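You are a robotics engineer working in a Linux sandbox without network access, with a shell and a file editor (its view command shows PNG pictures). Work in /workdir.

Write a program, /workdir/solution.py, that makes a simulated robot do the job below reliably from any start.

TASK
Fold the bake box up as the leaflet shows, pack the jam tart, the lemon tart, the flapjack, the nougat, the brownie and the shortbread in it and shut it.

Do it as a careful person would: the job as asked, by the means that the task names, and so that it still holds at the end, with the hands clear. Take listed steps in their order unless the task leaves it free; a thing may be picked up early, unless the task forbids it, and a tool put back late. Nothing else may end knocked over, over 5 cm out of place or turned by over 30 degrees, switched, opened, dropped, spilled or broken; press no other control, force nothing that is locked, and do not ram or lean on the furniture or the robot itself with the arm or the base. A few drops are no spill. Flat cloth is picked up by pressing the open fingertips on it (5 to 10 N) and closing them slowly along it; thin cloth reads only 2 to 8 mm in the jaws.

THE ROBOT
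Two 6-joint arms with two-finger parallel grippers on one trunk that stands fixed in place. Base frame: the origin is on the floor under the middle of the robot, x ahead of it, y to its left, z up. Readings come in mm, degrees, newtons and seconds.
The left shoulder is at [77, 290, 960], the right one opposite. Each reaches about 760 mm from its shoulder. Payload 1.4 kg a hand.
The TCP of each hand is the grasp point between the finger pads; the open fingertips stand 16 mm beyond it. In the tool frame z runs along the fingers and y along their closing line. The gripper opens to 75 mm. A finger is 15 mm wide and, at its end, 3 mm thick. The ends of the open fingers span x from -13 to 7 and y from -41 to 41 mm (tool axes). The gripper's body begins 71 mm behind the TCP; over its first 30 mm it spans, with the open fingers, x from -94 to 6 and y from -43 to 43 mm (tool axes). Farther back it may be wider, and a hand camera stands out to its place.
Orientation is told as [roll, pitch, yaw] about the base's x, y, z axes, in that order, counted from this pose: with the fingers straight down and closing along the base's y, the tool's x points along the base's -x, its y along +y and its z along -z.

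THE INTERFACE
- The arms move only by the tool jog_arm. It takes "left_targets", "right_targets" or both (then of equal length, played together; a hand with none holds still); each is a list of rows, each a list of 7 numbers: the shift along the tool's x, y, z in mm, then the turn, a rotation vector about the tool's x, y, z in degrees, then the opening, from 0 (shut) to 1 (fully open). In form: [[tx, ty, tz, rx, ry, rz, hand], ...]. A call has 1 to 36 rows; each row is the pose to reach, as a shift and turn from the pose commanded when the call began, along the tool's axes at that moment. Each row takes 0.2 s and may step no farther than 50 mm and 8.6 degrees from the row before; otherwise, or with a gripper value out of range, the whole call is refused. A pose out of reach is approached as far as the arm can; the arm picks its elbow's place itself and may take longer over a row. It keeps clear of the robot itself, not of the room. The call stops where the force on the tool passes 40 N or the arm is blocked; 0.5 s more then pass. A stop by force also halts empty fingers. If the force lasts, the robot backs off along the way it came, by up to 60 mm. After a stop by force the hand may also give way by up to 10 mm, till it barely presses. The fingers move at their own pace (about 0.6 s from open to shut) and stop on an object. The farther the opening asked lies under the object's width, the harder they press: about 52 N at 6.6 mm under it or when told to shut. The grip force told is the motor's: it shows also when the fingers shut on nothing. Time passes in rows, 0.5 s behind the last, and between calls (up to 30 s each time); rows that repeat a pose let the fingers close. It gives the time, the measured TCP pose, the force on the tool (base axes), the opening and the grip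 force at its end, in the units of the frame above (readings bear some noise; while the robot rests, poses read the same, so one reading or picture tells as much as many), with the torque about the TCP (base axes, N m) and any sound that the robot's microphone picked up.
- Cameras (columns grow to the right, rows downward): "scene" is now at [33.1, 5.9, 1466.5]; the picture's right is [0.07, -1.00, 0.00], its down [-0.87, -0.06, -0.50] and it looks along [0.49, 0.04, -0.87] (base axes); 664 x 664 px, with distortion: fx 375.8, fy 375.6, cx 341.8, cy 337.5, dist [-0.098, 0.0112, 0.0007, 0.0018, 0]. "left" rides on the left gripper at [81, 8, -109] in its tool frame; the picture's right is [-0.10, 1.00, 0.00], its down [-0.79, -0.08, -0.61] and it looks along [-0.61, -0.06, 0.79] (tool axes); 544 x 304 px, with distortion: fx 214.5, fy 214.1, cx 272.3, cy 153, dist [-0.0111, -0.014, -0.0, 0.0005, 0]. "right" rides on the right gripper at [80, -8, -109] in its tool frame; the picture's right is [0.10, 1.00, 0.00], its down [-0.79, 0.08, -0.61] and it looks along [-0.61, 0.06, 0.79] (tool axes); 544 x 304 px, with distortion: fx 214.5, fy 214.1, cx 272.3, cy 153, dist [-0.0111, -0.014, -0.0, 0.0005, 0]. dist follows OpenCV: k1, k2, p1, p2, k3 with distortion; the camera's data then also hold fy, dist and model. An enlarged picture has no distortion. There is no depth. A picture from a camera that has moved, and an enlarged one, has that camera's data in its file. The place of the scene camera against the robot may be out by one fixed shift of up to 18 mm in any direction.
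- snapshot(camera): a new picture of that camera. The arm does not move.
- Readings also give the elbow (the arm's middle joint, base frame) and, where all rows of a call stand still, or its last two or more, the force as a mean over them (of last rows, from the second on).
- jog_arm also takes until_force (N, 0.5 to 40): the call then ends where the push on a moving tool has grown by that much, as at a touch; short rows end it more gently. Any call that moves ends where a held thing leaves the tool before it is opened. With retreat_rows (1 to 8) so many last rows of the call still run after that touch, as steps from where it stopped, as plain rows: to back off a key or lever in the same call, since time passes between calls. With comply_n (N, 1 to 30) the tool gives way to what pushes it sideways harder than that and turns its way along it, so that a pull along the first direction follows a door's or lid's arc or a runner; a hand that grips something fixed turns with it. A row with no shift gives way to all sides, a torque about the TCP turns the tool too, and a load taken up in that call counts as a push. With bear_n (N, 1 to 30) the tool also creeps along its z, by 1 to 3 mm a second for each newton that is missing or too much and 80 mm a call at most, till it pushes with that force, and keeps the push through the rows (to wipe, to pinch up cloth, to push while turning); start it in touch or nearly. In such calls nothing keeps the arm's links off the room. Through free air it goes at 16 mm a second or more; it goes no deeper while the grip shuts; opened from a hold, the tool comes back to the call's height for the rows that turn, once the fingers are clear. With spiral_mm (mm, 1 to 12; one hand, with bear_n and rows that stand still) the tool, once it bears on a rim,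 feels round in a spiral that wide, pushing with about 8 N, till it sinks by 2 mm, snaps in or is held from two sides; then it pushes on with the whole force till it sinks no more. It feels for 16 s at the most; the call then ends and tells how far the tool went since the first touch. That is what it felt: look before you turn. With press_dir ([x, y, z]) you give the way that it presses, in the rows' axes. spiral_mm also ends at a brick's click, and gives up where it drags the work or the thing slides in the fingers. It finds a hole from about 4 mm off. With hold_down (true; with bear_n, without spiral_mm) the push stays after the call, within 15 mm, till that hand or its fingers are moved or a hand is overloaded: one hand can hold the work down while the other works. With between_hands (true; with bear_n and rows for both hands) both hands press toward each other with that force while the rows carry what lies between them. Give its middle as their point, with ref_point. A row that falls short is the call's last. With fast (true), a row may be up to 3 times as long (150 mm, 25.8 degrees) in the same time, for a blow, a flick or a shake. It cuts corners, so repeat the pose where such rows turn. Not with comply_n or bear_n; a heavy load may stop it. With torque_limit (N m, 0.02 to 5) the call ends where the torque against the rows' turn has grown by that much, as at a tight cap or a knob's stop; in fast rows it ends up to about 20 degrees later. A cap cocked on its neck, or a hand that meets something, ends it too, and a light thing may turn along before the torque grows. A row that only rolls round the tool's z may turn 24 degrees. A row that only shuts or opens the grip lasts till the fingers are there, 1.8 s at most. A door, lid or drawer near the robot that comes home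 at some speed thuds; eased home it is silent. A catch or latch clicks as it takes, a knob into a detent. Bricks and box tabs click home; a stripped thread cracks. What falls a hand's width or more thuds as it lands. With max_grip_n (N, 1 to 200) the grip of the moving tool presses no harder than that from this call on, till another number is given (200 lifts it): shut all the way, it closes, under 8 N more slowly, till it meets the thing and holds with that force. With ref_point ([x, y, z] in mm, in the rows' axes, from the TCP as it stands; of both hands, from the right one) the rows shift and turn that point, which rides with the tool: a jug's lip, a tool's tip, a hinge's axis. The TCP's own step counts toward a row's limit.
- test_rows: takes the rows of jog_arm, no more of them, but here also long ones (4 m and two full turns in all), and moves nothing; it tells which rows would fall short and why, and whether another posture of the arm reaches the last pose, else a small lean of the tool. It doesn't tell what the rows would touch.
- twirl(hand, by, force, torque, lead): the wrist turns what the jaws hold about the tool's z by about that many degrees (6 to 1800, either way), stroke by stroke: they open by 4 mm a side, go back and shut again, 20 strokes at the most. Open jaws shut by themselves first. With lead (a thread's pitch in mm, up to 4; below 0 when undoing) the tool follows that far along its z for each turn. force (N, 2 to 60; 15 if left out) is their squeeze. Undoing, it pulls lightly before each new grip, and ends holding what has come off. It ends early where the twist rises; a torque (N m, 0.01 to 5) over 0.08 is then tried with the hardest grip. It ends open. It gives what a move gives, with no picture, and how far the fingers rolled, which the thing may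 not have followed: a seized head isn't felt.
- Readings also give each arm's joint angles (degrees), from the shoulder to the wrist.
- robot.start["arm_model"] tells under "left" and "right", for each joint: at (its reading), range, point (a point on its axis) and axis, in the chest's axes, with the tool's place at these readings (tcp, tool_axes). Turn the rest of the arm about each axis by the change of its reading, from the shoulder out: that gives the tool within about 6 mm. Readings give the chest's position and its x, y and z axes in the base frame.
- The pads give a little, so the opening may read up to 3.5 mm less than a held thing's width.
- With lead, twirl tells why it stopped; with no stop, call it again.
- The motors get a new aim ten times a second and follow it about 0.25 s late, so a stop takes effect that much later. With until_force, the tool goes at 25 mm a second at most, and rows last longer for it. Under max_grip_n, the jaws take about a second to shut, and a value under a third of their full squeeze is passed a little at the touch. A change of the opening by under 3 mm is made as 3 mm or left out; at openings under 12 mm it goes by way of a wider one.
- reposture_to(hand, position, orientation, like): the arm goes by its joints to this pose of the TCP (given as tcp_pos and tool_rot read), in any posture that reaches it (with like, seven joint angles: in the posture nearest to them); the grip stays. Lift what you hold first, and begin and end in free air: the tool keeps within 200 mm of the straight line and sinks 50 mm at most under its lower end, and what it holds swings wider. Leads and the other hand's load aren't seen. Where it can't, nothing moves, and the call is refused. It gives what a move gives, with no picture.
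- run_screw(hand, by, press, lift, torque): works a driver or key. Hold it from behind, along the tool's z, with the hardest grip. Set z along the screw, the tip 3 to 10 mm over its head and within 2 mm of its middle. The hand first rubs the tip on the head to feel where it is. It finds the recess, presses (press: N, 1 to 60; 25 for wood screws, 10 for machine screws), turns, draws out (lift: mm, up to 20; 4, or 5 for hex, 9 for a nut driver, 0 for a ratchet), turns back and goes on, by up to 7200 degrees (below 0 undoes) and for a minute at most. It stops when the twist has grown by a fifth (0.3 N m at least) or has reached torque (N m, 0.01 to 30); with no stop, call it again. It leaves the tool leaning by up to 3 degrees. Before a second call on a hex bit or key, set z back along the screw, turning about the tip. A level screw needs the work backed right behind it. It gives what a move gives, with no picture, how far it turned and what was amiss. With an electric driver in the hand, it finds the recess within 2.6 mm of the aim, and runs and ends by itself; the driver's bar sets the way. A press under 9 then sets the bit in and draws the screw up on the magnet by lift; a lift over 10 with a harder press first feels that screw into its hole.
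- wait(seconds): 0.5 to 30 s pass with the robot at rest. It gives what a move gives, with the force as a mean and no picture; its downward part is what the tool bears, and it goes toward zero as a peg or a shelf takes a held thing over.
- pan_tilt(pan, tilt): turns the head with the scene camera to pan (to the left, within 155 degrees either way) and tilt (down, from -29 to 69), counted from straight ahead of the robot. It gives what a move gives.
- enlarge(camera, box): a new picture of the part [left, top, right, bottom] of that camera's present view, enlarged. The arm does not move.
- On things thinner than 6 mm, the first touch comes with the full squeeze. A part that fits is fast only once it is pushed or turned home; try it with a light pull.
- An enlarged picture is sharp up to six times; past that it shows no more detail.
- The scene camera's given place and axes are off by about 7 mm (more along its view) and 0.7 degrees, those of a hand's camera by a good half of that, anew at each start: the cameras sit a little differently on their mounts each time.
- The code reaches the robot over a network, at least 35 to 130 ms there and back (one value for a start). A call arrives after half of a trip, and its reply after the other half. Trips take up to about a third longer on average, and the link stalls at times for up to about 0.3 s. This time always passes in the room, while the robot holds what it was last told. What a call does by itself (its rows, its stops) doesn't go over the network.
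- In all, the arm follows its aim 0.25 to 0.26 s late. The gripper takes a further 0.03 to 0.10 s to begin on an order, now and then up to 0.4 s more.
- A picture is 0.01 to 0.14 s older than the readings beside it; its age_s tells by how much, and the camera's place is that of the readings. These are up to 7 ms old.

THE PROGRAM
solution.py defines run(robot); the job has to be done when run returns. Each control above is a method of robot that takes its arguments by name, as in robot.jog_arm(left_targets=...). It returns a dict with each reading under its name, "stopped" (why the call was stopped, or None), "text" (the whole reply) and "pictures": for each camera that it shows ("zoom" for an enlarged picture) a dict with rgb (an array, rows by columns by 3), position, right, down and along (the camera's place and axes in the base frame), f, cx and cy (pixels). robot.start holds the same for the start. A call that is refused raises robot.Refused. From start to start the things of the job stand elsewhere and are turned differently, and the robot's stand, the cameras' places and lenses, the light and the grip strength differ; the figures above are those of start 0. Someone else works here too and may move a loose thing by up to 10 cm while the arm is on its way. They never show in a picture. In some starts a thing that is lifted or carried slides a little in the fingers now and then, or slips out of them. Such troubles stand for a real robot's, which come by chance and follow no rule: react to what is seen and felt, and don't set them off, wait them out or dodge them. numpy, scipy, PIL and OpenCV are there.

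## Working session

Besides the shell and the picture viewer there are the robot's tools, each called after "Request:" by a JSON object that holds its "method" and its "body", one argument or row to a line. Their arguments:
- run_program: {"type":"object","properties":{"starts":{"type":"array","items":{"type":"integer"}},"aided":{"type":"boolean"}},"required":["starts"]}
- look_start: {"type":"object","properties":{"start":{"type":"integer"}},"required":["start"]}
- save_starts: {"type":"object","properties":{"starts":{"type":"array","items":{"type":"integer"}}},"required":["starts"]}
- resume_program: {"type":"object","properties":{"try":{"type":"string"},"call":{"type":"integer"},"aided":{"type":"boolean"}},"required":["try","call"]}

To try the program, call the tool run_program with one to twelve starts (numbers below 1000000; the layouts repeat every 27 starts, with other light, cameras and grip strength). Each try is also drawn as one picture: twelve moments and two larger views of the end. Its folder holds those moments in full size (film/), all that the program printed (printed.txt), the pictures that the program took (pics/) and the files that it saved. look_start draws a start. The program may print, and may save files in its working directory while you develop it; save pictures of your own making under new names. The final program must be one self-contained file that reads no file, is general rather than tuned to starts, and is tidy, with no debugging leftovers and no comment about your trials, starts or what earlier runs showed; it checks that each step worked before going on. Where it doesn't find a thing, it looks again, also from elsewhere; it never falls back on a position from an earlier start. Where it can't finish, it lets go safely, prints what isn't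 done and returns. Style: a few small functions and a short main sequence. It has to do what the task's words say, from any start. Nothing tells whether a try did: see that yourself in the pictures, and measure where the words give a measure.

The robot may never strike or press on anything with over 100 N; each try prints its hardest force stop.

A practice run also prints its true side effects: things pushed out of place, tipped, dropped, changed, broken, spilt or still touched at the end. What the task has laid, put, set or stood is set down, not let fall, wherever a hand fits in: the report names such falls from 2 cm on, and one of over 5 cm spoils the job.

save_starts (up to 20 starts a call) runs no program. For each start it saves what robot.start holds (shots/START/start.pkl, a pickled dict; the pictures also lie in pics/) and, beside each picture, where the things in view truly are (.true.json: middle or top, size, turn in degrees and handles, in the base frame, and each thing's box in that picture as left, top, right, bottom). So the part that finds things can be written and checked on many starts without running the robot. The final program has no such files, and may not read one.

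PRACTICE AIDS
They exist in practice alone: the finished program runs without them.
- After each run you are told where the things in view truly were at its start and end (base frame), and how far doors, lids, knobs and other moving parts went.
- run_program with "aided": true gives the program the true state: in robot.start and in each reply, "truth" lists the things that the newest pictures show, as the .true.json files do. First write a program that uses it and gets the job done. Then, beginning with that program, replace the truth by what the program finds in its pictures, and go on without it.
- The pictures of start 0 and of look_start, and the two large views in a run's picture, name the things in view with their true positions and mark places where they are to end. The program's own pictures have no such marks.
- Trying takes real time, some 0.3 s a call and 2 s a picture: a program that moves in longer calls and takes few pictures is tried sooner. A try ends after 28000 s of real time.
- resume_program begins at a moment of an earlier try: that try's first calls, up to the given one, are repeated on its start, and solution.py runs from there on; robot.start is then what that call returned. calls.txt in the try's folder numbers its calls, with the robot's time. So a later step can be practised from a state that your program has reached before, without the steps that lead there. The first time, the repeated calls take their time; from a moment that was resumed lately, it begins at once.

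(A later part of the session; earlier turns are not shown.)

```bash
cd /workdir && cat src/f_pack.py src/h_job.py
```

```text
PAD, PLAY = np.array([-3, 0, 11.0]), 20


def pick_pose(name, spot, twist, lean):
    """The open jaws round a pastry that lies at the spot."""
    length, width, height = FOOD[name][:3]
    return Pose(spot[:3] + height / 2 * UP, aim(spot[3] + twist, lean, 0), PLAY + (length if twist % 180 else width), tool_point=PAD)


def best_pick(job, hand, name, liked=15, facing=None):
    """How well this hand can take the pastry, and in which style."""
    things = np.vstack([job.box.balls()] + [[*(spot[:3] + 9 * UP), 21] for n, spot in job.food.items() if n != name])
    options = []
    for twist, lean in itertools.product(range(0, 360, 15 if 'tart' in name else 90), range(-20, 46, 5)):
        pose = pick_pose(name, job.food[name], twist, lean)
        cost = 0.3 * abs(lean - liked) + 0.3 * (pose.gap - PLAY - FOOD[name].width) + 2 * max(0, 6 - room_round(pose, things))
        cost += 0 if facing is None else 0.2 * np.linalg.norm(spin_of(facing.T @ pose.R))
        options.append((min(reach(hand, [pose, pose.shifted(50 * UP)]), 20) - cost, (twist, lean)))
    return max(options)


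def in_box(box, spot):
    """A spot's coordinates (u, v) on the box's base, or None where it lies outside."""
    R, t = box.frame('base')
    place = ((spot[:3] - t) @ R)[:2]
    return place if np.all(np.abs(place) < [88, 74]) else None


def free_slot(job, name):
    """The pastry's own slot, or the nearest free place where another pastry has come to lie on it."""
    places = np.array([FOOD[name].slot, *itertools.product(range(-54, 55, 6), range(-36, 37, 6))])
    room = cdist(places, [*job.packed.values(), (999, 999)]).min(1)
    return places[np.argmax(np.minimum(room, 46) - 0.03 * np.linalg.norm(places - places[0], axis=1))]


def slot_pose(box, name, slot, twist, lean, gap):
    return Pose(box.at(*slot, CARD + FOOD[name].height / 2), aim(box.place[2] + twist, lean, 0), gap, tool_point=PAD)


def slot_work(box, name, slot, hand, liked):
    """The ways to set a pastry down, at best with the lean that it was taken with."""
    def keys(box, *style):
        return [slot_pose(box, name, slot, *style, FOOD[name].width + 8).shifted(height * UP) for height in (0, 62)]
    styles = {(twist, lean): 0.5 * abs(lean - liked) for twist in range(0, 360, 90) for lean in range(-5, 41, 5)}
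    return Work(box, keys, styles, (), hands=[hand])


def pick_up(job, hand, name, lean):
    """Looks at a pastry from above, feels for what it stands on and takes it in a light grip. Gives the pose and its lean."""
    arms = job.arms
    above = pick_pose(name, job.food[name], *best_pick(job, hand, name, lean)[1]).shifted(50 * UP, 75)
    arms.travel(hand, above)
    sight = job.look_at_food(hand, name)
    style = best_pick(job, hand, name, lean, above.R)[1]
    pose = pick_pose(name, job.food[name], *style)
    lag = arms.follow(hand, [pose.shifted(35 * UP), pose.shifted(22 * UP)], 3)
    arms.follow(hand, [pose.shifted(-11 * UP)], 3, lag)
    higher = np.clip(arms.pose(hand).p[2] - pose.p[2] + 5, -6, 14)
    note('  felt %.1f' % higher)
    pose = pose.shifted(higher * sight / max(sight[2], 0.35) - 1.5 * UP)
    grip = pose.shifted(0 * UP, pose.gap - PLAY - 4.5)
    arms.follow(hand, [pose, pose.shifted(0 * UP), grip], 3, lag, max_grip_n=3)
    arms.wait(2)
    note('  took %s %s %s' % (name, *style), hand)
    if arms.gap(hand) > grip.gap + 12:
        raise Trouble(f'the fingers do not close on the {name}')
    return grip.shifted(0 * UP), style[1]


def set_down(arms, hand, pose):
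    arms.follow(hand, [pose.shifted(55 * UP), pose.shifted(25 * UP), pose], 3)
    note('  put', hand)
    arms.laden, loose = False, pose.shifted(0 * UP, arms.gap(hand) + 9)
    loose.extra = pose.extra
    arms.move(hand, [loose] * 4 + [loose.shifted(60 * UP)], 10)


def best_carrier(job, name, slot):
    """The work at the slot for the hand that best reaches the pastry."""
    options = []
    for hand in HANDS:
        score, (_, lean) = best_pick(job, hand, name)
        work = slot_work(job.box, name, slot, hand, lean)
        options += [(score + 0.1 * plan_here(work, job.box)[0], hand, work)] * int(score > -15)
    note('picks %s' % [(round(o[0]), o[1]) for o in options])
    if not options:
        raise Trouble(f'no hand reaches the {name}')
    return max(options)[2]


def carry(job, name, slot):
    """Carries a pastry to its slot, just over the walls. If the box is not ready for it, it is put back."""
    arms = job.arms
    hand, style = job.stage(best_carrier(job, name, slot))
    taken, lean = pick_up(job, hand, name, style[1])
    arms.laden, goal = True, slot_pose(job.box, name, slot, *style, taken.gap)
    try:
        arms.travel(hand, goal.shifted(60 * UP), 66)
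        job.check_box()
        set_down(arms, hand, goal.shifted(0.2 * abs(lean - style[1]) * UP))
    except Trouble:
        if arms.laden:
            arms.travel(hand, taken.shifted(55 * UP), 66)
            set_down(arms, hand, taken)
        raise
    finally:
        arms.laden = False


def pack(job, name):
    """Puts a pastry in the box, unless it lies there, and sees to it that it has not stayed behind."""
    was = job.find_food(name)[name]
    slot = in_box(job.box, was)
    if slot is None:
        slot = free_slot(job, name)
        carry(job, name, slot)
        now = job.find_food().get(name)
        if now is not None and in_box(job.box, now) is None and np.linalg.norm((now - was)[:2]) < 130:
            raise Trouble(f'the {name} has not come along')
    job.packed[name] = slot


TRIES = 3


class Job:
    """The robot, what it knows of the box, the table and the pastries, and the hand that holds the box down."""

    def __init__(self, robot):
        self.robot, self.arms = robot, Arms(robot)
        self.cameras = Cameras(self.arms)
        self.box = self.table = self.held = None
        self.food, self.packed, self.creases_at_work, self.locked = {}, {}, (), []

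    def survey(self):
        """Parks the arms and measures the box's place and its creases with all three cameras."""
        self.clear(*HANDS)
        for box, *spans in ((self.box,), (self.box, 132, 38), (self.box.but(place=(430, 150, 0)), 264, 180)):
            if spans:
                box = match([self.cameras.enlarged('scene', self.table.grid[self.table.top > 0])], box, SLACK[:9], (), *spans)[1]
            views = self.cameras.watch(box)
            seen, box = match(views, box, SLACK, self.creases_at_work, 36, 8)
            if agreement(seen, box) > 0.65:
                doubted = [name for name in box.loose() if name not in self.locked and agreement(seen, box, [name]) < 0.45]
                seen, box = match_creases(seen, box, SLACK, doubted[:2])
                keep('survey', views, self.box, seen, box, [*self.creases_at_work, *doubted])
                self.box = box.but(dict.fromkeys(self.locked, 90))
                return
            keep('survey', views, self.box, seen, box, self.creases_at_work)
        raise Trouble('the box is not to be seen')

    def suppose(self, name, angle):
        """Tells the next survey at which angle a crease should be now."""
        self.box = self.box.but({name: self.box.angles[name] + angle - self.box.bend(name)})

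    def expect(self, name, least):
        if self.box.bend(name) < least:
            raise Trouble(f'the {name} does not stay folded')

    def find_food(self, *names):
        """The spots of the pastries in sight. Where the head does not see the named ones, it looks farther, and then the hands do."""
        self.clear(*HANDS)
        packed = {name: np.r_[self.box.at(*slot), 0] for name, slot in self.packed.items()}
        near = np.vstack([level_grid(spot[:3], 125, 125) for spot in [*self.food.values(), self.box.at(0, 0)]])
        for camera, grid in [('scene', near)] * bool(self.food) + [(camera, level_grid((450, 0, TABLE), 400, 200)) for camera in CAMERAS]:
            view = self.cameras.enlarged(camera, grid.reshape(-1, 3))
            found = find_food(view, self.table.on_top, self.food, packed)
            keep('food', view, found, self.food)
            if set(names) <= set(found):
                self.food |= found
                return found
        raise Trouble(f'the {names[0]} is not to be seen')

    def look_at_food(self, hand, name):
        """Finds a pastry anew from the hand above it, and gives the way from there to the camera."""
        view, was = balanced(self.cameras.whole(hand)), self.food[name]
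        score, spot = fit_pastry(view, name, fit_pastry(view, name, was, 39)[1], 9)
        keep('food', view, {name: spot}, was)
        if score < -0.08 or np.abs(spot - was)[:2].max() > 36:
            raise Trouble(f'the {name} is not where it was')
        self.food = {n: there + (spot - was) * [1, 1, 0, 0] for n, there in self.food.items()} | {name: spot}
        return unit(view.eye - spot[:3] - 10 * UP)

    def hover(self, hand, pose):
        """Brings a hand to rest straight above the pose, clear of the box, and checks that the box is still there."""
        self.arms.travel(hand, pose.shifted(max(20, TABLE + 68 - pose.point[2]) * UP), self.box.height() + 50)
        self.check_box()

    def check_box(self):
        view = self.cameras.enlarged('scene', self.box.footprint())
        keep('check', [view], self.box, agreement([view], self.box, reach=5))
        if agreement([view], self.box, reach=5) < 0.45:
            raise Trouble('the box is not where it was')

    def hold(self, hand, style):
        pin = pin_pose(self.box, *style)
        self.hover(hand, pin)
        self.held = hand, pin
        self.arms.move(hand, [pin.shifted(height * UP) for height in (8, 4, 0, -3)] + [pin], 12)

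    def clear(self, *hands):
        """Takes these hands off the box and out of the way; the one that holds it goes last."""
        holder, pin = self.held or (None, None)
        self.arms.park(*(hand for hand in hands if hand != holder))
        if holder in hands:
            self.held = None
            self.arms.move(holder, [pin.shifted(0 * UP), pin.shifted(30 * UP)], 12)
            self.arms.park(holder)

    def slide(self, shift, hand, style):
        """Slides and turns the box by so much (x, y, yaw)."""
        keys = slide_work(self.box).keys
        way = [keys(self.box.but(place=on), *style) for on in np.linspace(self.box.place, self.box.place + shift, 12)]
        self.hover(hand, way[0][0])
        self.arms.move(hand, way[0][:1] * 3 + way[0][1:] * 6, 12, max_grip_n=15)
        if self.arms.gap(hand) > way[0][1].gap + 6:
            raise Trouble('the fingers do not close on the side wall')
        self.arms.move(hand, [poses[1] for poses in way + way[-1:]], 12)
        note('  slid', hand)
        self.box, last = self.box.but(place=self.box.place + shift), way[-1][0].shifted(0 * UP)
        self.arms.move(hand, [last] * 3 + [last.shifted(55 * UP)], 14)
        self.survey()

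    def plan(self, work, *creases):
        """A good plan for the work on these creases. Where that needs it, the box is slid to a better place first."""
        self.clear(*HANDS)
        self.creases_at_work, plan = (), plan_here(work, self.box)
        for _ in range(4):
            score, move = plan_move(work, self.box, self.table) if plan[0] < 14 else (plan[0], None)
            if score < max(plan[0] + 4, -3):
                break
            note('plan %.0f -> %.0f %s' % (plan[0], score, move))
            self.slide(*move)
            plan = plan_here(work, self.box)
        note('plan %.0f %s %s %s' % plan)
        if plan[0] < -3:
            raise Trouble('no hand reaches the box there')
        self.creases_at_work = creases
        return plan[1:]

    def stage(self, work, *creases):
        """Plans the work, and has the other hand pin the box where the work asks for that."""
        hand, style, pin = self.plan(work, *creases)
        if work.helper:
            self.hold(other(hand), pin)
        return hand, style

    def let_go(self):
        for hand in HANDS:
            self.arms.move(hand, [self.arms.pose(hand).shifted(0 * UP, min(75, self.arms.gap(hand) + 16))] * 3)
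        self.clear(*HANDS)

    def do(self, step, *details):
        """Takes a step. After trouble the hands let go, the box is looked at afresh and the step is taken again."""
        for again in range(TRIES):
            try:
                if again:
                    self.let_go()
                    if self.box:
                        self.survey()
                note('== %s %s' % (step.__name__, details))
                return step(self, *details)
            except (Trouble, self.robot.Refused) as trouble:
                reason = trouble
                note('TROUBLE %s' % trouble)
        raise Trouble(reason)


def get_ready(job):
    """Finds the blank, calibrates the arms and cameras on it, and maps the table."""
    job.arms.park(*HANDS)
    for pan, tilt in ((6, 62), (22, 56), (-10, 66)):
        job.robot.pan_tilt(pan=pan, tilt=tilt)
        seen, blank = match([job.cameras.whole('scene')], Box((430, 150, 0)), (20, 20, 5, 0, 0, 15, 0.7, 0.7, 0), (), 264, 180)
        if agreement(seen, blank) > 0.7:
            break
    else:
        raise Trouble('the blank is not to be seen')
    blank, errors = calibration(list(sightings(job.cameras, blank)), blank)
    for hand, (zero, mount) in errors.items():
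        job.arms.zero[hand], job.cameras.mounts[hand] = zero, mount
        job.arms.move(hand, [PARKED[hand]])
    job.cameras.align(blank)
    job.box, job.table = blank, TableMap(job.cameras.parked['scene'], blank)
    job.find_food()


def easiest_first(job, work, names):
    names = list(names)
    while names:
        yield names.pop(np.argmax([plan_here(work(job.box, name), job.box)[0] for name in names]))


def steps(job):
    """The job's steps, in the leaflet's order."""
    yield get_ready,
    for side in easiest_first(job, flap_work, SIDES):
        yield fold_flap, side, 85
    for ear in easiest_first(job, ear_work, EARS):
        yield fold_ear, ear
    yield fold_flap, 'wall top', 38
    yield raise_front,
    for side in SIDES:
        yield square_side, side
    yield lock_front,
    for wing in easiest_first(job, flap_work, WINGS):
        yield fold_flap, wing, 86
    yield fold_flap, 'lid flap', 45
    yield raise_back,
    for pastry in FOOD:
        yield pack, pastry
    yield shut,


def run(robot):
    job = Job(robot)
    for step, *details in steps(job):
        try:
            job.do(step, *details)
        except Trouble as trouble:
            print('Not done from this step on:', step.__name__.replace('_', ' '), *details[:1], f'({trouble})')
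            with contextlib.suppress(Trouble, robot.Refused):
                job.let_go()
            return
```

```bash
cd /workdir && cat src/d_plan.py src/e_fold.py
```

```text
class Jaws:
    """Poses of a hand that closes across a crease. Tilt raises the outer finger; lean and along suit the arm's reach."""

    def __init__(self, box, name, sign, lean, along):
        crease, self.out, _ = box.crease(name)
        self.sign, self.across = sign, np.cross(self.out, UP)
        self.foot = np.array([*crease[:2], TABLE]) + along * self.across
        self.level = turn(self.out, lean) @ np.column_stack([-sign * self.across, sign * self.out, -UP])
        self.sideways = self.across * (self.level[:, 2] @ self.across) / self.level[2, 2]

    def __call__(self, inward, height, tilt, gap, push=(0, 0), finger=-1, squeeze=0.0, share=0.0):
        """The inner (-1) or outer (1) fingertip lies so far inward of the crease and so high, and pushes (inward, down)."""
        pose = Pose(self.foot - inward * self.out + height * (UP + self.sideways), turn(self.across, tilt) @ self.level,
                    gap - squeeze, -push[0] * self.out - push[1] * UP, TIP + finger * self.sign * gap / 2 * Y)
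        pose.point = pose.point - finger * share * gap * self.out
        return pose


def jaw_styles(alongs, leans=(-20, -10, 0, 10, 20)):
    return {(sign, lean, along): 0.4 * abs(lean) + 0.04 * abs(along) for sign in (1, -1) for lean in leans for along in alongs}


def room_round(pose, balls):
    """How far the hand keeps from these balls, and its body from what may lie on the table."""
    hull = pose.hull()
    return min(clearance(np.c_[hull, np.full(len(hull), -1.5)], balls), hull[FINGER_SIDE == 0, 2].min() - TABLE - 22)


BULK = np.array([[-44, 0, -166, 60], [-44, 0, -86, 62], [88, 0, -118, 28], [-15, 0, -15, 35]])


class Work:
    """A hand's piece of work: its key poses in each style, the styles' costs, and the other hand's work that helps with it."""

    def __init__(self, box, keys, styles, touched, helper=None, hands=HANDS, berth=10):
        home = box.but(place=(0, 0, 0))
        walls, ways = home.balls(touched), [keys(home, *style) for style in styles]
        room = np.array([min(room_round(pose, walls) for pose in way) for way in ways])
        self.keys, self.styles, self.helper, self.hands = keys, list(styles), helper, hands
        self.costs = np.array(list(styles.values())) + 2 * np.maximum(0, berth - room)
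        self.p, self.R = np.array([[x.p for x in way] for way in ways]), np.array([[x.R for x in way] for way in ways])
        self.bulk = np.array([[[*(x.p + x.R @ ball[:3]), ball[3]] for x in way for ball in BULK] for way in ways])
        if helper:
            self.apart = np.array([[clearance(mine, theirs) for theirs in helper.bulk] for mine in self.bulk])

    def scores(self, hand, places):
        """How well the hand can work in each style with the box at each of the places, leaving room for the other hand."""
        Z = turn(UP, places[:, 2])[:, None, None]
        p = (Z @ self.p[..., None])[..., 0] + places[:, None, None] * [1, 1, 0]
        scores = np.minimum(leeway(hand, p, Z @ self.R).min(-1), 25) - self.costs
        if self.helper:
            pairs = np.minimum(self.helper.scores(other(hand), places)[:, None], (self.apart - 15) / 1.5 - self.helper.costs)
            scores = np.minimum(scores, pairs.max(2) + 4) + 0.01 * scores
        return scores


def pin_pose(box, spot, yaw, tilt):
    """Both fingertips press the box down at the spot (u, v)."""
    return Pose(box.at(*spot, CARD), aim(box.place[2] + yaw, tilt, 0), 70, -23 * UP)


def pin_work(box, spots):
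    """The ways to pin the box at one of the spots, each of which has its cost."""
    styles = {(spot, yaw, tilt): cost + 0.12 * abs(tilt) for spot, cost in spots.items() for yaw in range(0, 360, 30)
              for tilt in (0, 15, 30, 42, -20) if abs(spot[0]) + 35 * abs(np.sin(np.radians(yaw))) < 80}
    return Work(box, lambda *style: [pin_pose(*style)], styles, (), berth=16)


def best_plan(work, box, hand, scores):
    """The plan (score, hand, style, the other hand's style) for the best of the styles, with the arms clear of each other."""
    style, helper = work.styles[scores.argmax()], work.helper
    if not helper:
        return scores.max(), hand, style, None
    keys, helps, best = work.keys(box, *style), helper.scores(other(hand), box.place[None])[0], (-99, None)
    busy = arm_balls(hand, keys + [keys[1].shifted(90 * UP)])
    helps = np.minimum(helps, work.apart[scores.argmax()] / 1.5 - helper.costs)
    for i in np.argsort(-helps):
        if helps[i] <= max(best[0], -8):
            break
        room = clearance(arm_balls(other(hand), helper.keys(box, *helper.styles[i])), busy)
        best = max(best, (min(helps[i], (room - 15) / 1.5 - helper.costs[i]), helper.styles[i]), key=lambda b: b[0])
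    return min(scores.max(), best[0] + 4), hand, style, best[1]


def plan_here(work, box):
    return max((best_plan(work, box, hand, work.scores(hand, box.place[None])[0]) for hand in work.hands), key=lambda p: p[0])


def grip_work(box, sides):
    """The ways to take one of these side walls between the fingers."""
    def keys(box, side, sign, lean):
        astride = Jaws(box, side, sign, lean, 0)(-2 - 0.35 * (90 - box.angles[side]), 22, 0, 38, finger=0)
        return [astride, astride.shifted(0 * UP, 0)]
    styles = {(side, sign, lean): 0.15 * abs(lean) for side in sides for sign in (1, -1) for lean in (-30, -15, 0, 15, 30)}
    return Work(box, keys, styles, [name for side in sides for name in family(side)])


def push_work(box):
    """The ways to push the flat blank straight at its centre of weight, with both fingertips on the table against an edge."""
    def keys(box, heading, roll, tilt):
        yaw = box.place[2] + heading
        ahead, R = polar(X, Y, yaw), aim(yaw, tilt, roll)
        corner = max(([-8, 0, 15.5], [5, 0, 15.5]), key=lambda point: R @ point @ (0.2 * ahead - UP))
        spot = box.at(*{0: (-138, 55), 90: (0, -175), 180: (138, 55), 270: (0, 305)}[heading])
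        return [Pose(spot - away * ahead, R, 70, force * ahead - 5 * UP, np.array(corner)) for away, force in ((18, 0), (0, 2))]
    styles = {(heading, roll, tilt): 0.1 * abs(tilt) for heading in range(0, 360, 90) for roll in (0, 180) for tilt in range(-36, 37, 12)}
    return Work(box, keys, styles, (), berth=0)


def slide_work(box):
    """The box is slid by a side wall, or pushed while none stands."""
    sides = [side for side in SIDES if box.angles[side] > 70]
    return grip_work(box, sides) if sides else push_work(box)


def room_at(box, table, places):
    """Above 0 at the places where the box lies on the table, clear of all else."""
    points = box.but(place=(0, 0, 0)).footprint()
    return table.free((points @ turn(UP, -places[:, 2]))[..., :2] + places[:, None, :2], 15 if box.height() > 40 else 60).min(1)


def slides(box, table):
    """The places that one or two straight slides lead to, cheapest first: (cost, place, (shift, hand, style) of the first slide)."""
    size, step, grips = np.array([17, 21, 37]), np.array([20, 20, 10]), slide_work(box)
    start = np.clip(np.rint((box.place - [250, 10, box.place[2] - 180]) / step), 0, size - 1)
    cells = np.array(list(np.ndindex(*size)))
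    places = box.place + (cells - start) * step
    room = room_at(box, table, places)
    holds = np.full((len(places), 2, len(grips.styles)), -99, 'f4')
    for part in np.array_split(np.nonzero(room > min(0, room_at(box, table, box.place[None])[0] - 4))[0], 20):
        holds[part] = np.stack([grips.scores(hand, places[part]) for hand in HANDS], 1)
    ends = np.nonzero((room > 0) & (holds.max((1, 2)) > 3))[0]

    def from_cell(cell):
        line = np.rint(np.linspace(cell, cells[ends], 9)).astype(int)
        worst = holds.reshape(*size, -1)[tuple(np.moveaxis(line, -1, 0))].min(0)
        shift = (cells[ends] - cell) * step
        if grips.styles[0][0] not in SIDES:
            aheads = np.array([polar(X, Y, box.place[2] + heading) for heading, _, _ in grips.styles * 2])
            worst[np.linalg.norm(np.cross(shift[:, None] * [1, 1, 9], aheads), axis=2) > 0.2 * shift @ aheads.T] = -99
        cost = 1 + 0.012 * np.hypot(*shift[:, :2].T) + 0.02 * np.abs(shift[:, 2]) + np.maximum(0, 14 - worst.max(1))
        return np.where(worst.max(1) > 3, cost, np.inf), worst.argmax(1)
    direct, grip = from_cell(start)
    costs, first = direct.copy(), np.arange(len(ends))
    for hub in np.random.default_rng(0).permutation(np.nonzero(direct < 12)[0])[:2400 // holds[0].size]:
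        total = direct[hub] + from_cell(cells[ends[hub]])[0]
        first[total < costs], costs = hub, np.minimum(costs, total)
    costs += 0.015 * np.hypot(*(places[ends, :2] - [380, 160]).T) + 0.03 * np.abs((places[ends, 2] + 195) % 360 - 180)
    hand, style = np.divmod(grip[first], len(grips.styles))
    return [(costs[i], places[ends[i]], (places[ends[first[i]]] - box.place, HANDS[hand[i]], grips.styles[style[i]]))
            for i in np.argsort(costs) if costs[i] < np.inf]


def plan_move(work, box, table):
    """The work's score at the best place that the box can be slid to, and the first slide on the way there."""
    options, tried, best = slides(box, table), [], (-999, -999, None)
    for batch in (options[i:i + 200] for i in range(0, len(options), 200)):
        costs, places = (np.array([option[k] for option in batch]) for k in (0, 1))
        if 25 - work.costs.min() - costs[0] < best[0] + 2:
            break
        for hand in work.hands:
            scores = work.scores(hand, places)
            hopes = scores.max(1) - costs
            for i in np.argsort(-hopes):
                if hopes[i] > max(best[0] + 1, -25) and not any(hand == h and np.abs(places[i] - p).sum() < 35 for h, p in tried):
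                    tried.append((hand, places[i]))
                    score = best_plan(work, box.but(place=places[i]), hand, scores[i])[0]
                    best = max(best, (score - costs[i], score, batch[i][2]), key=lambda b: b[0])
    return best[1:]


PRESS = 25
FLAPS = {'left side': 47.2, 'right side': 47.2, 'wall top': 50.6, 'left lid wing': 38, 'right lid wing': 38, 'lid flap': 38}


def flap_work(box, name):
    def keys(box, *style):
        jaws = Jaws(box, name, *style)
        return [jaws(20, CARD, -3, 75), jaws(30, CARD, 38, 25)]
    return Work(box, keys, jaw_styles((-16, 0, 16) if 'wall' in name else (-30, 0, 30)), family(name))


def nip_stroke(arms, hand, jaws, depth, length, rest, top):
    """One fingertip pins the card down while the other nips the flap's edge, and the hand tilts to lift it."""
    span, height = polar(X, Y, rest)[:2] * length
    arms.move(hand, [jaws(depth, CARD, -2.5, span + depth, (0, PRESS), squeeze=13, share=0.3)] * 5, max_grip_n=12)
    if arms.gap(hand) < span + depth - 11:
        return
    inside = arms.gap(hand) - span

    def chord(tilt):
        run, rise = polar(X, Y, tilt)[:2] * inside
        return run + np.sqrt(max(length ** 2 - (rise + height) ** 2, 400))
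    steps = [(-2.5, 0.2), (-2.5, 0.1), (-2, 0), (-1, 0), (0, 0), (1, 0), (2.5, 0)] if rest < 8 else [(-1, 0.1), (1, 0)]
    steps += [(tilt, 0) for tilt in np.r_[np.arange(4, top, 3.5), [top] * 12]]
    arms.move(hand, [jaws(depth, CARD, tilt, chord(tilt), (0, PRESS), squeeze=8, share=share) for tilt, share in steps])
    note('  stroke %.1f/%.1f chord %.1f' % (inside, depth, chord(top)), hand)
    arms.move(hand, [jaws(depth, CARD, top / 2, min(75, chord(top) + 10), (0, 14)), jaws(depth, CARD, 0, 75, (0, 7))], 12)


def overfold(arms, hand, jaws, depth, length):
    """Shuts the jaws on a raised flap, folds it far past upright and presses it down, as the card springs back by almost half."""
    arms.move(hand, [jaws(depth, CARD, 0, gap, (0, 20)) for gap in np.r_[np.arange(72, depth + 4, -4), [depth + 4] * 2]], max_grip_n=10)
    if arms.gap(hand) > depth + 9:
        arms.move(hand, [jaws(depth, CARD, 0, 75, (0, 7))], 12)
        return False
    way = [jaws(depth, CARD, tilt, (depth * np.sin(np.radians(angle)) + 2) / np.cos(np.radians(angle - 90 - tilt)), (0, 22), share=0.3)
           for angle, tilt in [(88 + tilt, tilt) for tilt in range(4, 37, 4)] + [(angle, 36) for angle in range(128, 149, 4)]]
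    radius = 0.62 * depth
    press = [jaws(*(radius * polar(-X, Y, angle) + 3 * Y)[:2], tilt, way[-1].gap, (0, load), finger=1)
             for angle, tilt, load in ((144, 28, 17), (149, 15, 34), (141, 33, 5))]
    firm = bool(radius > 0.6 * length)
    arms.move(hand, way, max_grip_n=20)
    note('  tilted', hand)
    arms.move(hand, press[:2] if firm else way[-1:], max_grip_n=20)
    arms.wait(5 if firm else 1)
    note('  over %.1f %s' % (way[-1].gap, arms.reply[hand + '_force']), hand)
    arms.move(hand, press[2:] * firm + [jaws(depth, CARD, 30, depth + 8, (0, 6)), jaws(depth, CARD, 15, 72, (0, 4)), jaws(depth, 8, 0, 75)], 14)
    return True


def land(job, hand, jaws, depth, gap=75):
    """Sets the inner fingertip down on the card, with the outer one beyond the flap's edge."""
    job.hover(hand, jaws(depth, 40, -2.5, gap))
    job.arms.move(hand, [jaws(depth, height, -2.5, gap) for height in (40, 22, 9, 4, -1, -1)]
                  + [jaws(depth, CARD, -2.5, gap, (0, 22), share=0.3)] * 2, 12)


def fold_flap(job, name, wanted):
    """Folds a flap with one hand until it rests at the wanted angle."""
    length, locked, presses = FLAPS[name], 36 if wanted > 60 else 90, 0
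    for _ in range(12):
        if job.box.bend(name) >= wanted - 2 * max(0, presses - 2):
            return
        hand, style = job.stage(flap_work(job.box, name), name)
        rest, jaws = job.box.bend(name), Jaws(job.box, name, *style)
        depth = min(68 - length * np.cos(np.radians(rest)), 30 if rest < locked or name == 'wall top' else 1.27 * length)
        land(job, hand, jaws, depth)
        if rest < locked:
            nip_stroke(job.arms, hand, jaws, depth, length, rest, 26 if rest < 8 else 36)
            job.suppose(name, rest + 15)
        elif overfold(job.arms, hand, jaws, depth, length):
            job.suppose(name, 80)
            presses += 1
        else:
            locked = min(rest + 4, 55)
        job.survey()
    raise Trouble(f'the {name} does not stay up')


def ear_pose(box, name, angle, face, spin, toward, tilt):
    """The rear one of two fingers astride an ear touches it at this angle. The fingers' straight edge, which turns along
    by the share spin, and their lean are told as angles of the ear."""
    def heading(a):
        return np.degrees(np.arctan2(*polar(out, inward, a)[1::-1]))
    crease, out, inward = box.crease(name)
    along = np.cross(out, inward)
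    crease = crease + along * (TABLE + 14 - crease[2]) / along[2]
    edge = face + spin * np.clip(angle, 0, 70)
    R = aim(heading(toward), tilt, heading(edge) + 180 - heading(toward))
    rear = np.sign(R[:, 1] @ polar(out, inward, edge + (90 if face > 45 else -90)))
    finger = (HAND[FINGER_SIDE == rear] - TIP) @ R.T
    ray, push = polar(out, inward, angle), polar(out, inward, angle + 90)
    push = unit(push * [1, 1, 0])
    low, high = (np.max(finger[finger[:, 2] < height] @ push) for height in (8, 40))
    tip = crease + 42 * ray - (high + CARD / 2) * push
    pose = Pose([*tip[:2], TABLE + 13 + 34 * max(0, rear * R[2, 1])], R, 34, push * np.clip(angle / 100, 0, 1.3), TIP + 17 * rear * Y)
    pose.overhang, pose.clear = high - low, pose.shifted(-19 * push)
    return pose


def ear_work(box, name):
    """Pushed high up, an ear tips its side over and jams on the floor, so the fingertip has to lead."""
    def keys(box, *style):
        return [ear_pose(box, name, min(box.angles[name], 0), *style).clear, ear_pose(box, name, 70, *style), ear_pose(box, name, 148, *style)]
    turns = [(180, 0), (180, 0.6), (150, 0), (120, 0), (90, 0.5), (0, 1), (20, 1)]
    walls, leans = box.balls(), [(0, 0)] + list(itertools.product(range(0, 360, 30), (12, 24, 36)))
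    styles = {style: 0.2 * ear_pose(box, name, 148, *style).overhang + 0.15 * style[3] + 2 * style[1]
              for style in (a + b for a in turns for b in leans)
              if max(ear_pose(box, name, angle, *style).overhang for angle in (5, 30, 55)) < 2 and room_round(keys(box, *style)[0].shifted(25 * UP), walls) > 7}
    pins = {(u, v): abs(v) / 90 for v in (0, 100, -115, 160, 215) for u in (-40, 40)}
    return Work(box, keys, styles, [name], pin_work(box, pins))


def fold_ear(job, name):
    """Sweeps an ear round until it rests square to its side."""
    for peak in (152, 160, 166):
        if job.box.angles[name] > 76:
            return
        hand, style = job.stage(ear_work(job.box, name), name)
        way = [ear_pose(job.box, name, angle, *style) for angle in np.linspace(job.box.angles[name], peak, 14)]
        job.hover(hand, way[0].clear)
        job.arms.move(hand, [way[0].clear, way[0].clear] + way[:-1], 14)
        job.arms.follow(hand, way[-2:] + [copy.copy(way[-1])], 2)
        job.arms.wait(6)
        note('  swept')
        back = [ear_pose(job.box, name, angle, *style).shifted(0 * UP) for angle in np.linspace(peak, 65, 7)]
        job.arms.move(hand, back + [back[-1].shifted(55 * UP)], 14)
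        job.suppose(name, 70)
        job.survey()
    job.expect(name, 74)


def carry_pose(jaws, fold, wall, gap, force=0):
    """The jaws hold the inner wall, which rested at the angle fold, and the front wall stands at the angle wall."""
    lean = min(90 - fold, 45) * (1 - wall / 90)
    tip = CARD / 2 * Y + 47.2 * polar(-X, Y, wall) + 28 * polar(-X, Y, np.interp(wall, [0, 10], [fold, 90 - lean]))
    return jaws(*tip[:2], -lean, gap, force * polar(-Y, X, wall)[:2], finger=0)


def carry_work(box):
    """The pin is near the crease, or the base would come up with the wall."""
    def keys(box, *style):
        return [carry_pose(Jaws(box, 'front wall', *style), box.bend('wall top'), wall, 28) for wall in (0, 45, 85)]
    pins = pin_work(box, {(u, v): (v + 25) / 10 for v in (-25, -5, 15) for u in (0, -35, 35)})
    return Work(box, keys, jaw_styles((-50, -20, 0, 20, 50), range(-36, 37, 12)), family('front wall'), pins)


def raise_front(job):
    """Takes the raised inner wall by its faces and carries the front wall up with it."""
    hand, style = job.stage(carry_work(job.box), 'front wall', 'wall top')
    jaws, fold = Jaws(job.box, 'front wall', *style), job.box.bend('wall top')
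    rest = job.box.angles['front wall'] * (job.box.angles['front wall'] > 6)
    start = carry_pose(jaws, fold, rest, 28)
    job.hover(hand, start.shifted(-45 * start.R[:, 2]))
    job.arms.move(hand, [start.shifted(-45 * start.R[:, 2]), start] + [start.shifted(0 * UP, 0)] * 5, 12, max_grip_n=30)
    note('  pinched', hand)
    if not 1.2 < job.arms.gap(hand) < 6:
        raise Trouble('the inner wall is not in the fingers')
    job.arms.follow(hand, [carry_pose(jaws, fold, wall, 0, min(4, wall / 4)) for wall in [*np.linspace(rest + 8, 88, 10), 88]], 4)
    job.arms.wait(3)
    note('  carried', hand)
    back = [carry_pose(jaws, fold, wall, gap, force) for wall, gap, force in ((80, 0, 3), (68, 0, 1.5), (55, 0, 0), (55, 30, 0), (55, 30, 0))]
    job.arms.move(hand, back + [back[-1].shifted(-45 * back[-1].R[:, 2])], 12)
    job.suppose('front wall', 40)
    job.survey()
    job.expect('front wall', 28)


def roll_pose(jaws, wall, fold, force=(0, 0), play=7):
    """The inner fingertip is on the inner wall, which is folded so far from the front wall. The outer one has this play."""
    links = (47.2, wall), (6.7, wall + min(fold, 95)), (26, wall + fold), (CARD / 2, wall + fold - 90)
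    tip = CARD / 2 * Y + sum(length * polar(-X, Y, angle) for length, angle in links)
    chord = tip - 26 * polar(-X, Y, wall) + (CARD / 2 + play) * X
    return jaws(*tip[:2], -min(np.degrees(np.arctan2(chord[1], chord[0])), 50), np.linalg.norm(chord), force)


def roll_way(box, jaws):
    """The front wall is stood up first. Only then is the inner wall rolled down, or it would push the ears away."""
    rest, fold = box.angles['front wall'], min(box.bend('wall top'), 120)
    way = [roll_pose(jaws, rest - 10, fold - 12)]
    for wall, bend, force in np.linspace((rest, fold, 0), (88, max(fold, 50), 4), 6):
        way.append(roll_pose(jaws, wall, bend, force * polar(-Y, X, wall + 30)[:2]))
    for bend in np.linspace(bend, 142, 10)[1:]:
        way.append(roll_pose(jaws, 90, bend, (np.interp(bend, [100, 142], [3.5, -2]), np.interp(bend, [50, 80, 110], [2, 5, 12]))))
    return way


def roll_work(box):
    def keys(box, *style):
        jaws = Jaws(box, 'front wall', *style)
        return [*roll_way(box, jaws)[::5], jaws(8, 20, 3, 10)]
    pins = {(u, v): abs(v - 100) / 40 for v in (100, 45, 160) for u in (0, -40, 40)}
    return Work(box, keys, jaw_styles((-16, 0, 16)), family('front wall') + EARS[::2], pin_work(box, pins))


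def roll_front(job):
    """Rolls the inner wall down over the ears, squeezes its tabs along the floor and drags them down into their slots."""
    arms = job.arms
    hand, style = job.stage(roll_work(job.box), 'front wall', 'wall top')
    jaws = Jaws(job.box, 'front wall', *style)
    way = roll_way(job.box, jaws)
    job.hover(hand, way[0].shifted(10 * UP + 15 * jaws.out))
    arms.follow(hand, way, 8, tries=3)
    note('  rolled', hand)
    way = [roll_pose(jaws, 90, fold, (1, force), play) for fold, force, play in np.linspace((142, 13, 3), (160, 5, -1), 8)]
    for _ in range(3):
        way += [jaws(-CARD / 2, 26, tilt, 9.5, (1, 2), finger=1, squeeze=8) for tilt in (4, 0, -4, -8, -11, -11, -11, -8, -5, -2, 0, 0)]
        arms.move(hand, way, max_grip_n=60)
        note('  squeezed %.1f' % (arms.pose(hand).point[2] - TABLE), hand)
        way, height, down = [], arms.pose(hand).point[2] - TABLE, 7.3 < arms.gap(hand) < 11
        drag = [jaws(-CARD / 2, height - 4, tilt, 9.5, (1, 14), finger=1, squeeze=8) for tilt in (0, 3, 6, 9)]
        drag = drag[:1] + [pose for pose in drag if reach(hand, [pose]) > -3]
        arms.move(hand, drag + drag[-1:] * 3, max_grip_n=16)
        note('  dragged %.1f' % (arms.pose(hand).point[2] - TABLE), hand)
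        if arms.clicks >= 2:
            break
    loose = jaws(3.2, 24, 0, 30 if down else 72, finger=0)
    arms.move(hand, [loose] * 4 + [loose.shifted(55 * UP)], 12)
    note('  loose', hand)
    if not down:
        raise Trouble('the inner wall does not go down')
    job.box = job.box.but(dict.fromkeys(family('front wall'), 90))


def press_tabs(job):
    """Presses on the wall top with both fingertips, harder and harder, until the tabs click into their slots."""
    def keys(box, yaw, tilt, inward=5.5, force=0):
        return [Pose(box.at(0, inward - 76.5, 50), aim(box.place[2] + yaw, tilt, 0), 40, -force * UP)]
    arms, styles = job.arms, {(yaw, tilt): 0.6 * abs(tilt) for yaw in (90, 270) for tilt in range(-15, 16, 5)}
    job.survey()
    hand, style = job.stage(Work(job.box, keys, styles, PANELS), 'front wall', 'wall top')
    job.hover(hand, *keys(job.box, *style))
    for inward in (5.5, 9.5, 1.5):
        top, = keys(job.box, *style, inward)
        arms.follow(hand, [top.shifted(14 * UP), top.shifted(7 * UP)], 2)
        for force in (2, 9, 16, 23, 29):
            arms.move(hand, keys(job.box, *style, inward, force) * 3, 10)
            note('  press %s %s' % (force, np.round((arms.pose(hand).point - top.point) @ job.box.frame('base')[0], 1)))
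            if arms.clicks >= 2 or arms.pose(hand).point[2] < TABLE + 40:
                break
        arms.move(hand, [top, top.shifted(20 * UP)], 10)
        if arms.clicks >= 2:
            return
    raise Trouble('the tabs do not click home')


def lock_front(job):
    """Locks the front wall round the ears, and with them the sides."""
    for part in (roll_front, press_tabs):
        if job.arms.clicks < 2:
            part(job)
    job.locked, job.creases_at_work = family('front wall') + SIDES + EARS[::2], ()
    job.box = job.box.but(dict.fromkeys(job.locked, 90))
    job.survey()


def square_side(job, name):
    """Pinches a side wall upright: where it leans out, its ear stands too high for the inner wall to pass."""
    hand, style = job.stage(grip_work(job.box, [name]), name)
    jaws = Jaws(job.box, *style, 0)
    way = [jaws(-5, 72, 0, 38, finger=0), jaws(-2, 22, 0, 38, finger=0)] + [jaws(1.5, 22, 4, 0, finger=0)] * 12
    job.hover(hand, way[1])
    job.arms.move(hand, way, 14, max_grip_n=12)
    note('  squared', hand)
    if not 1.2 < job.arms.gap(hand) < 6:
        raise Trouble(f'the {name} is not in the fingers')
    job.arms.move(hand, [jaws(1, 22, 2, 10, finger=0), way[1], way[1], way[0]], 14)
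    job.survey()
```

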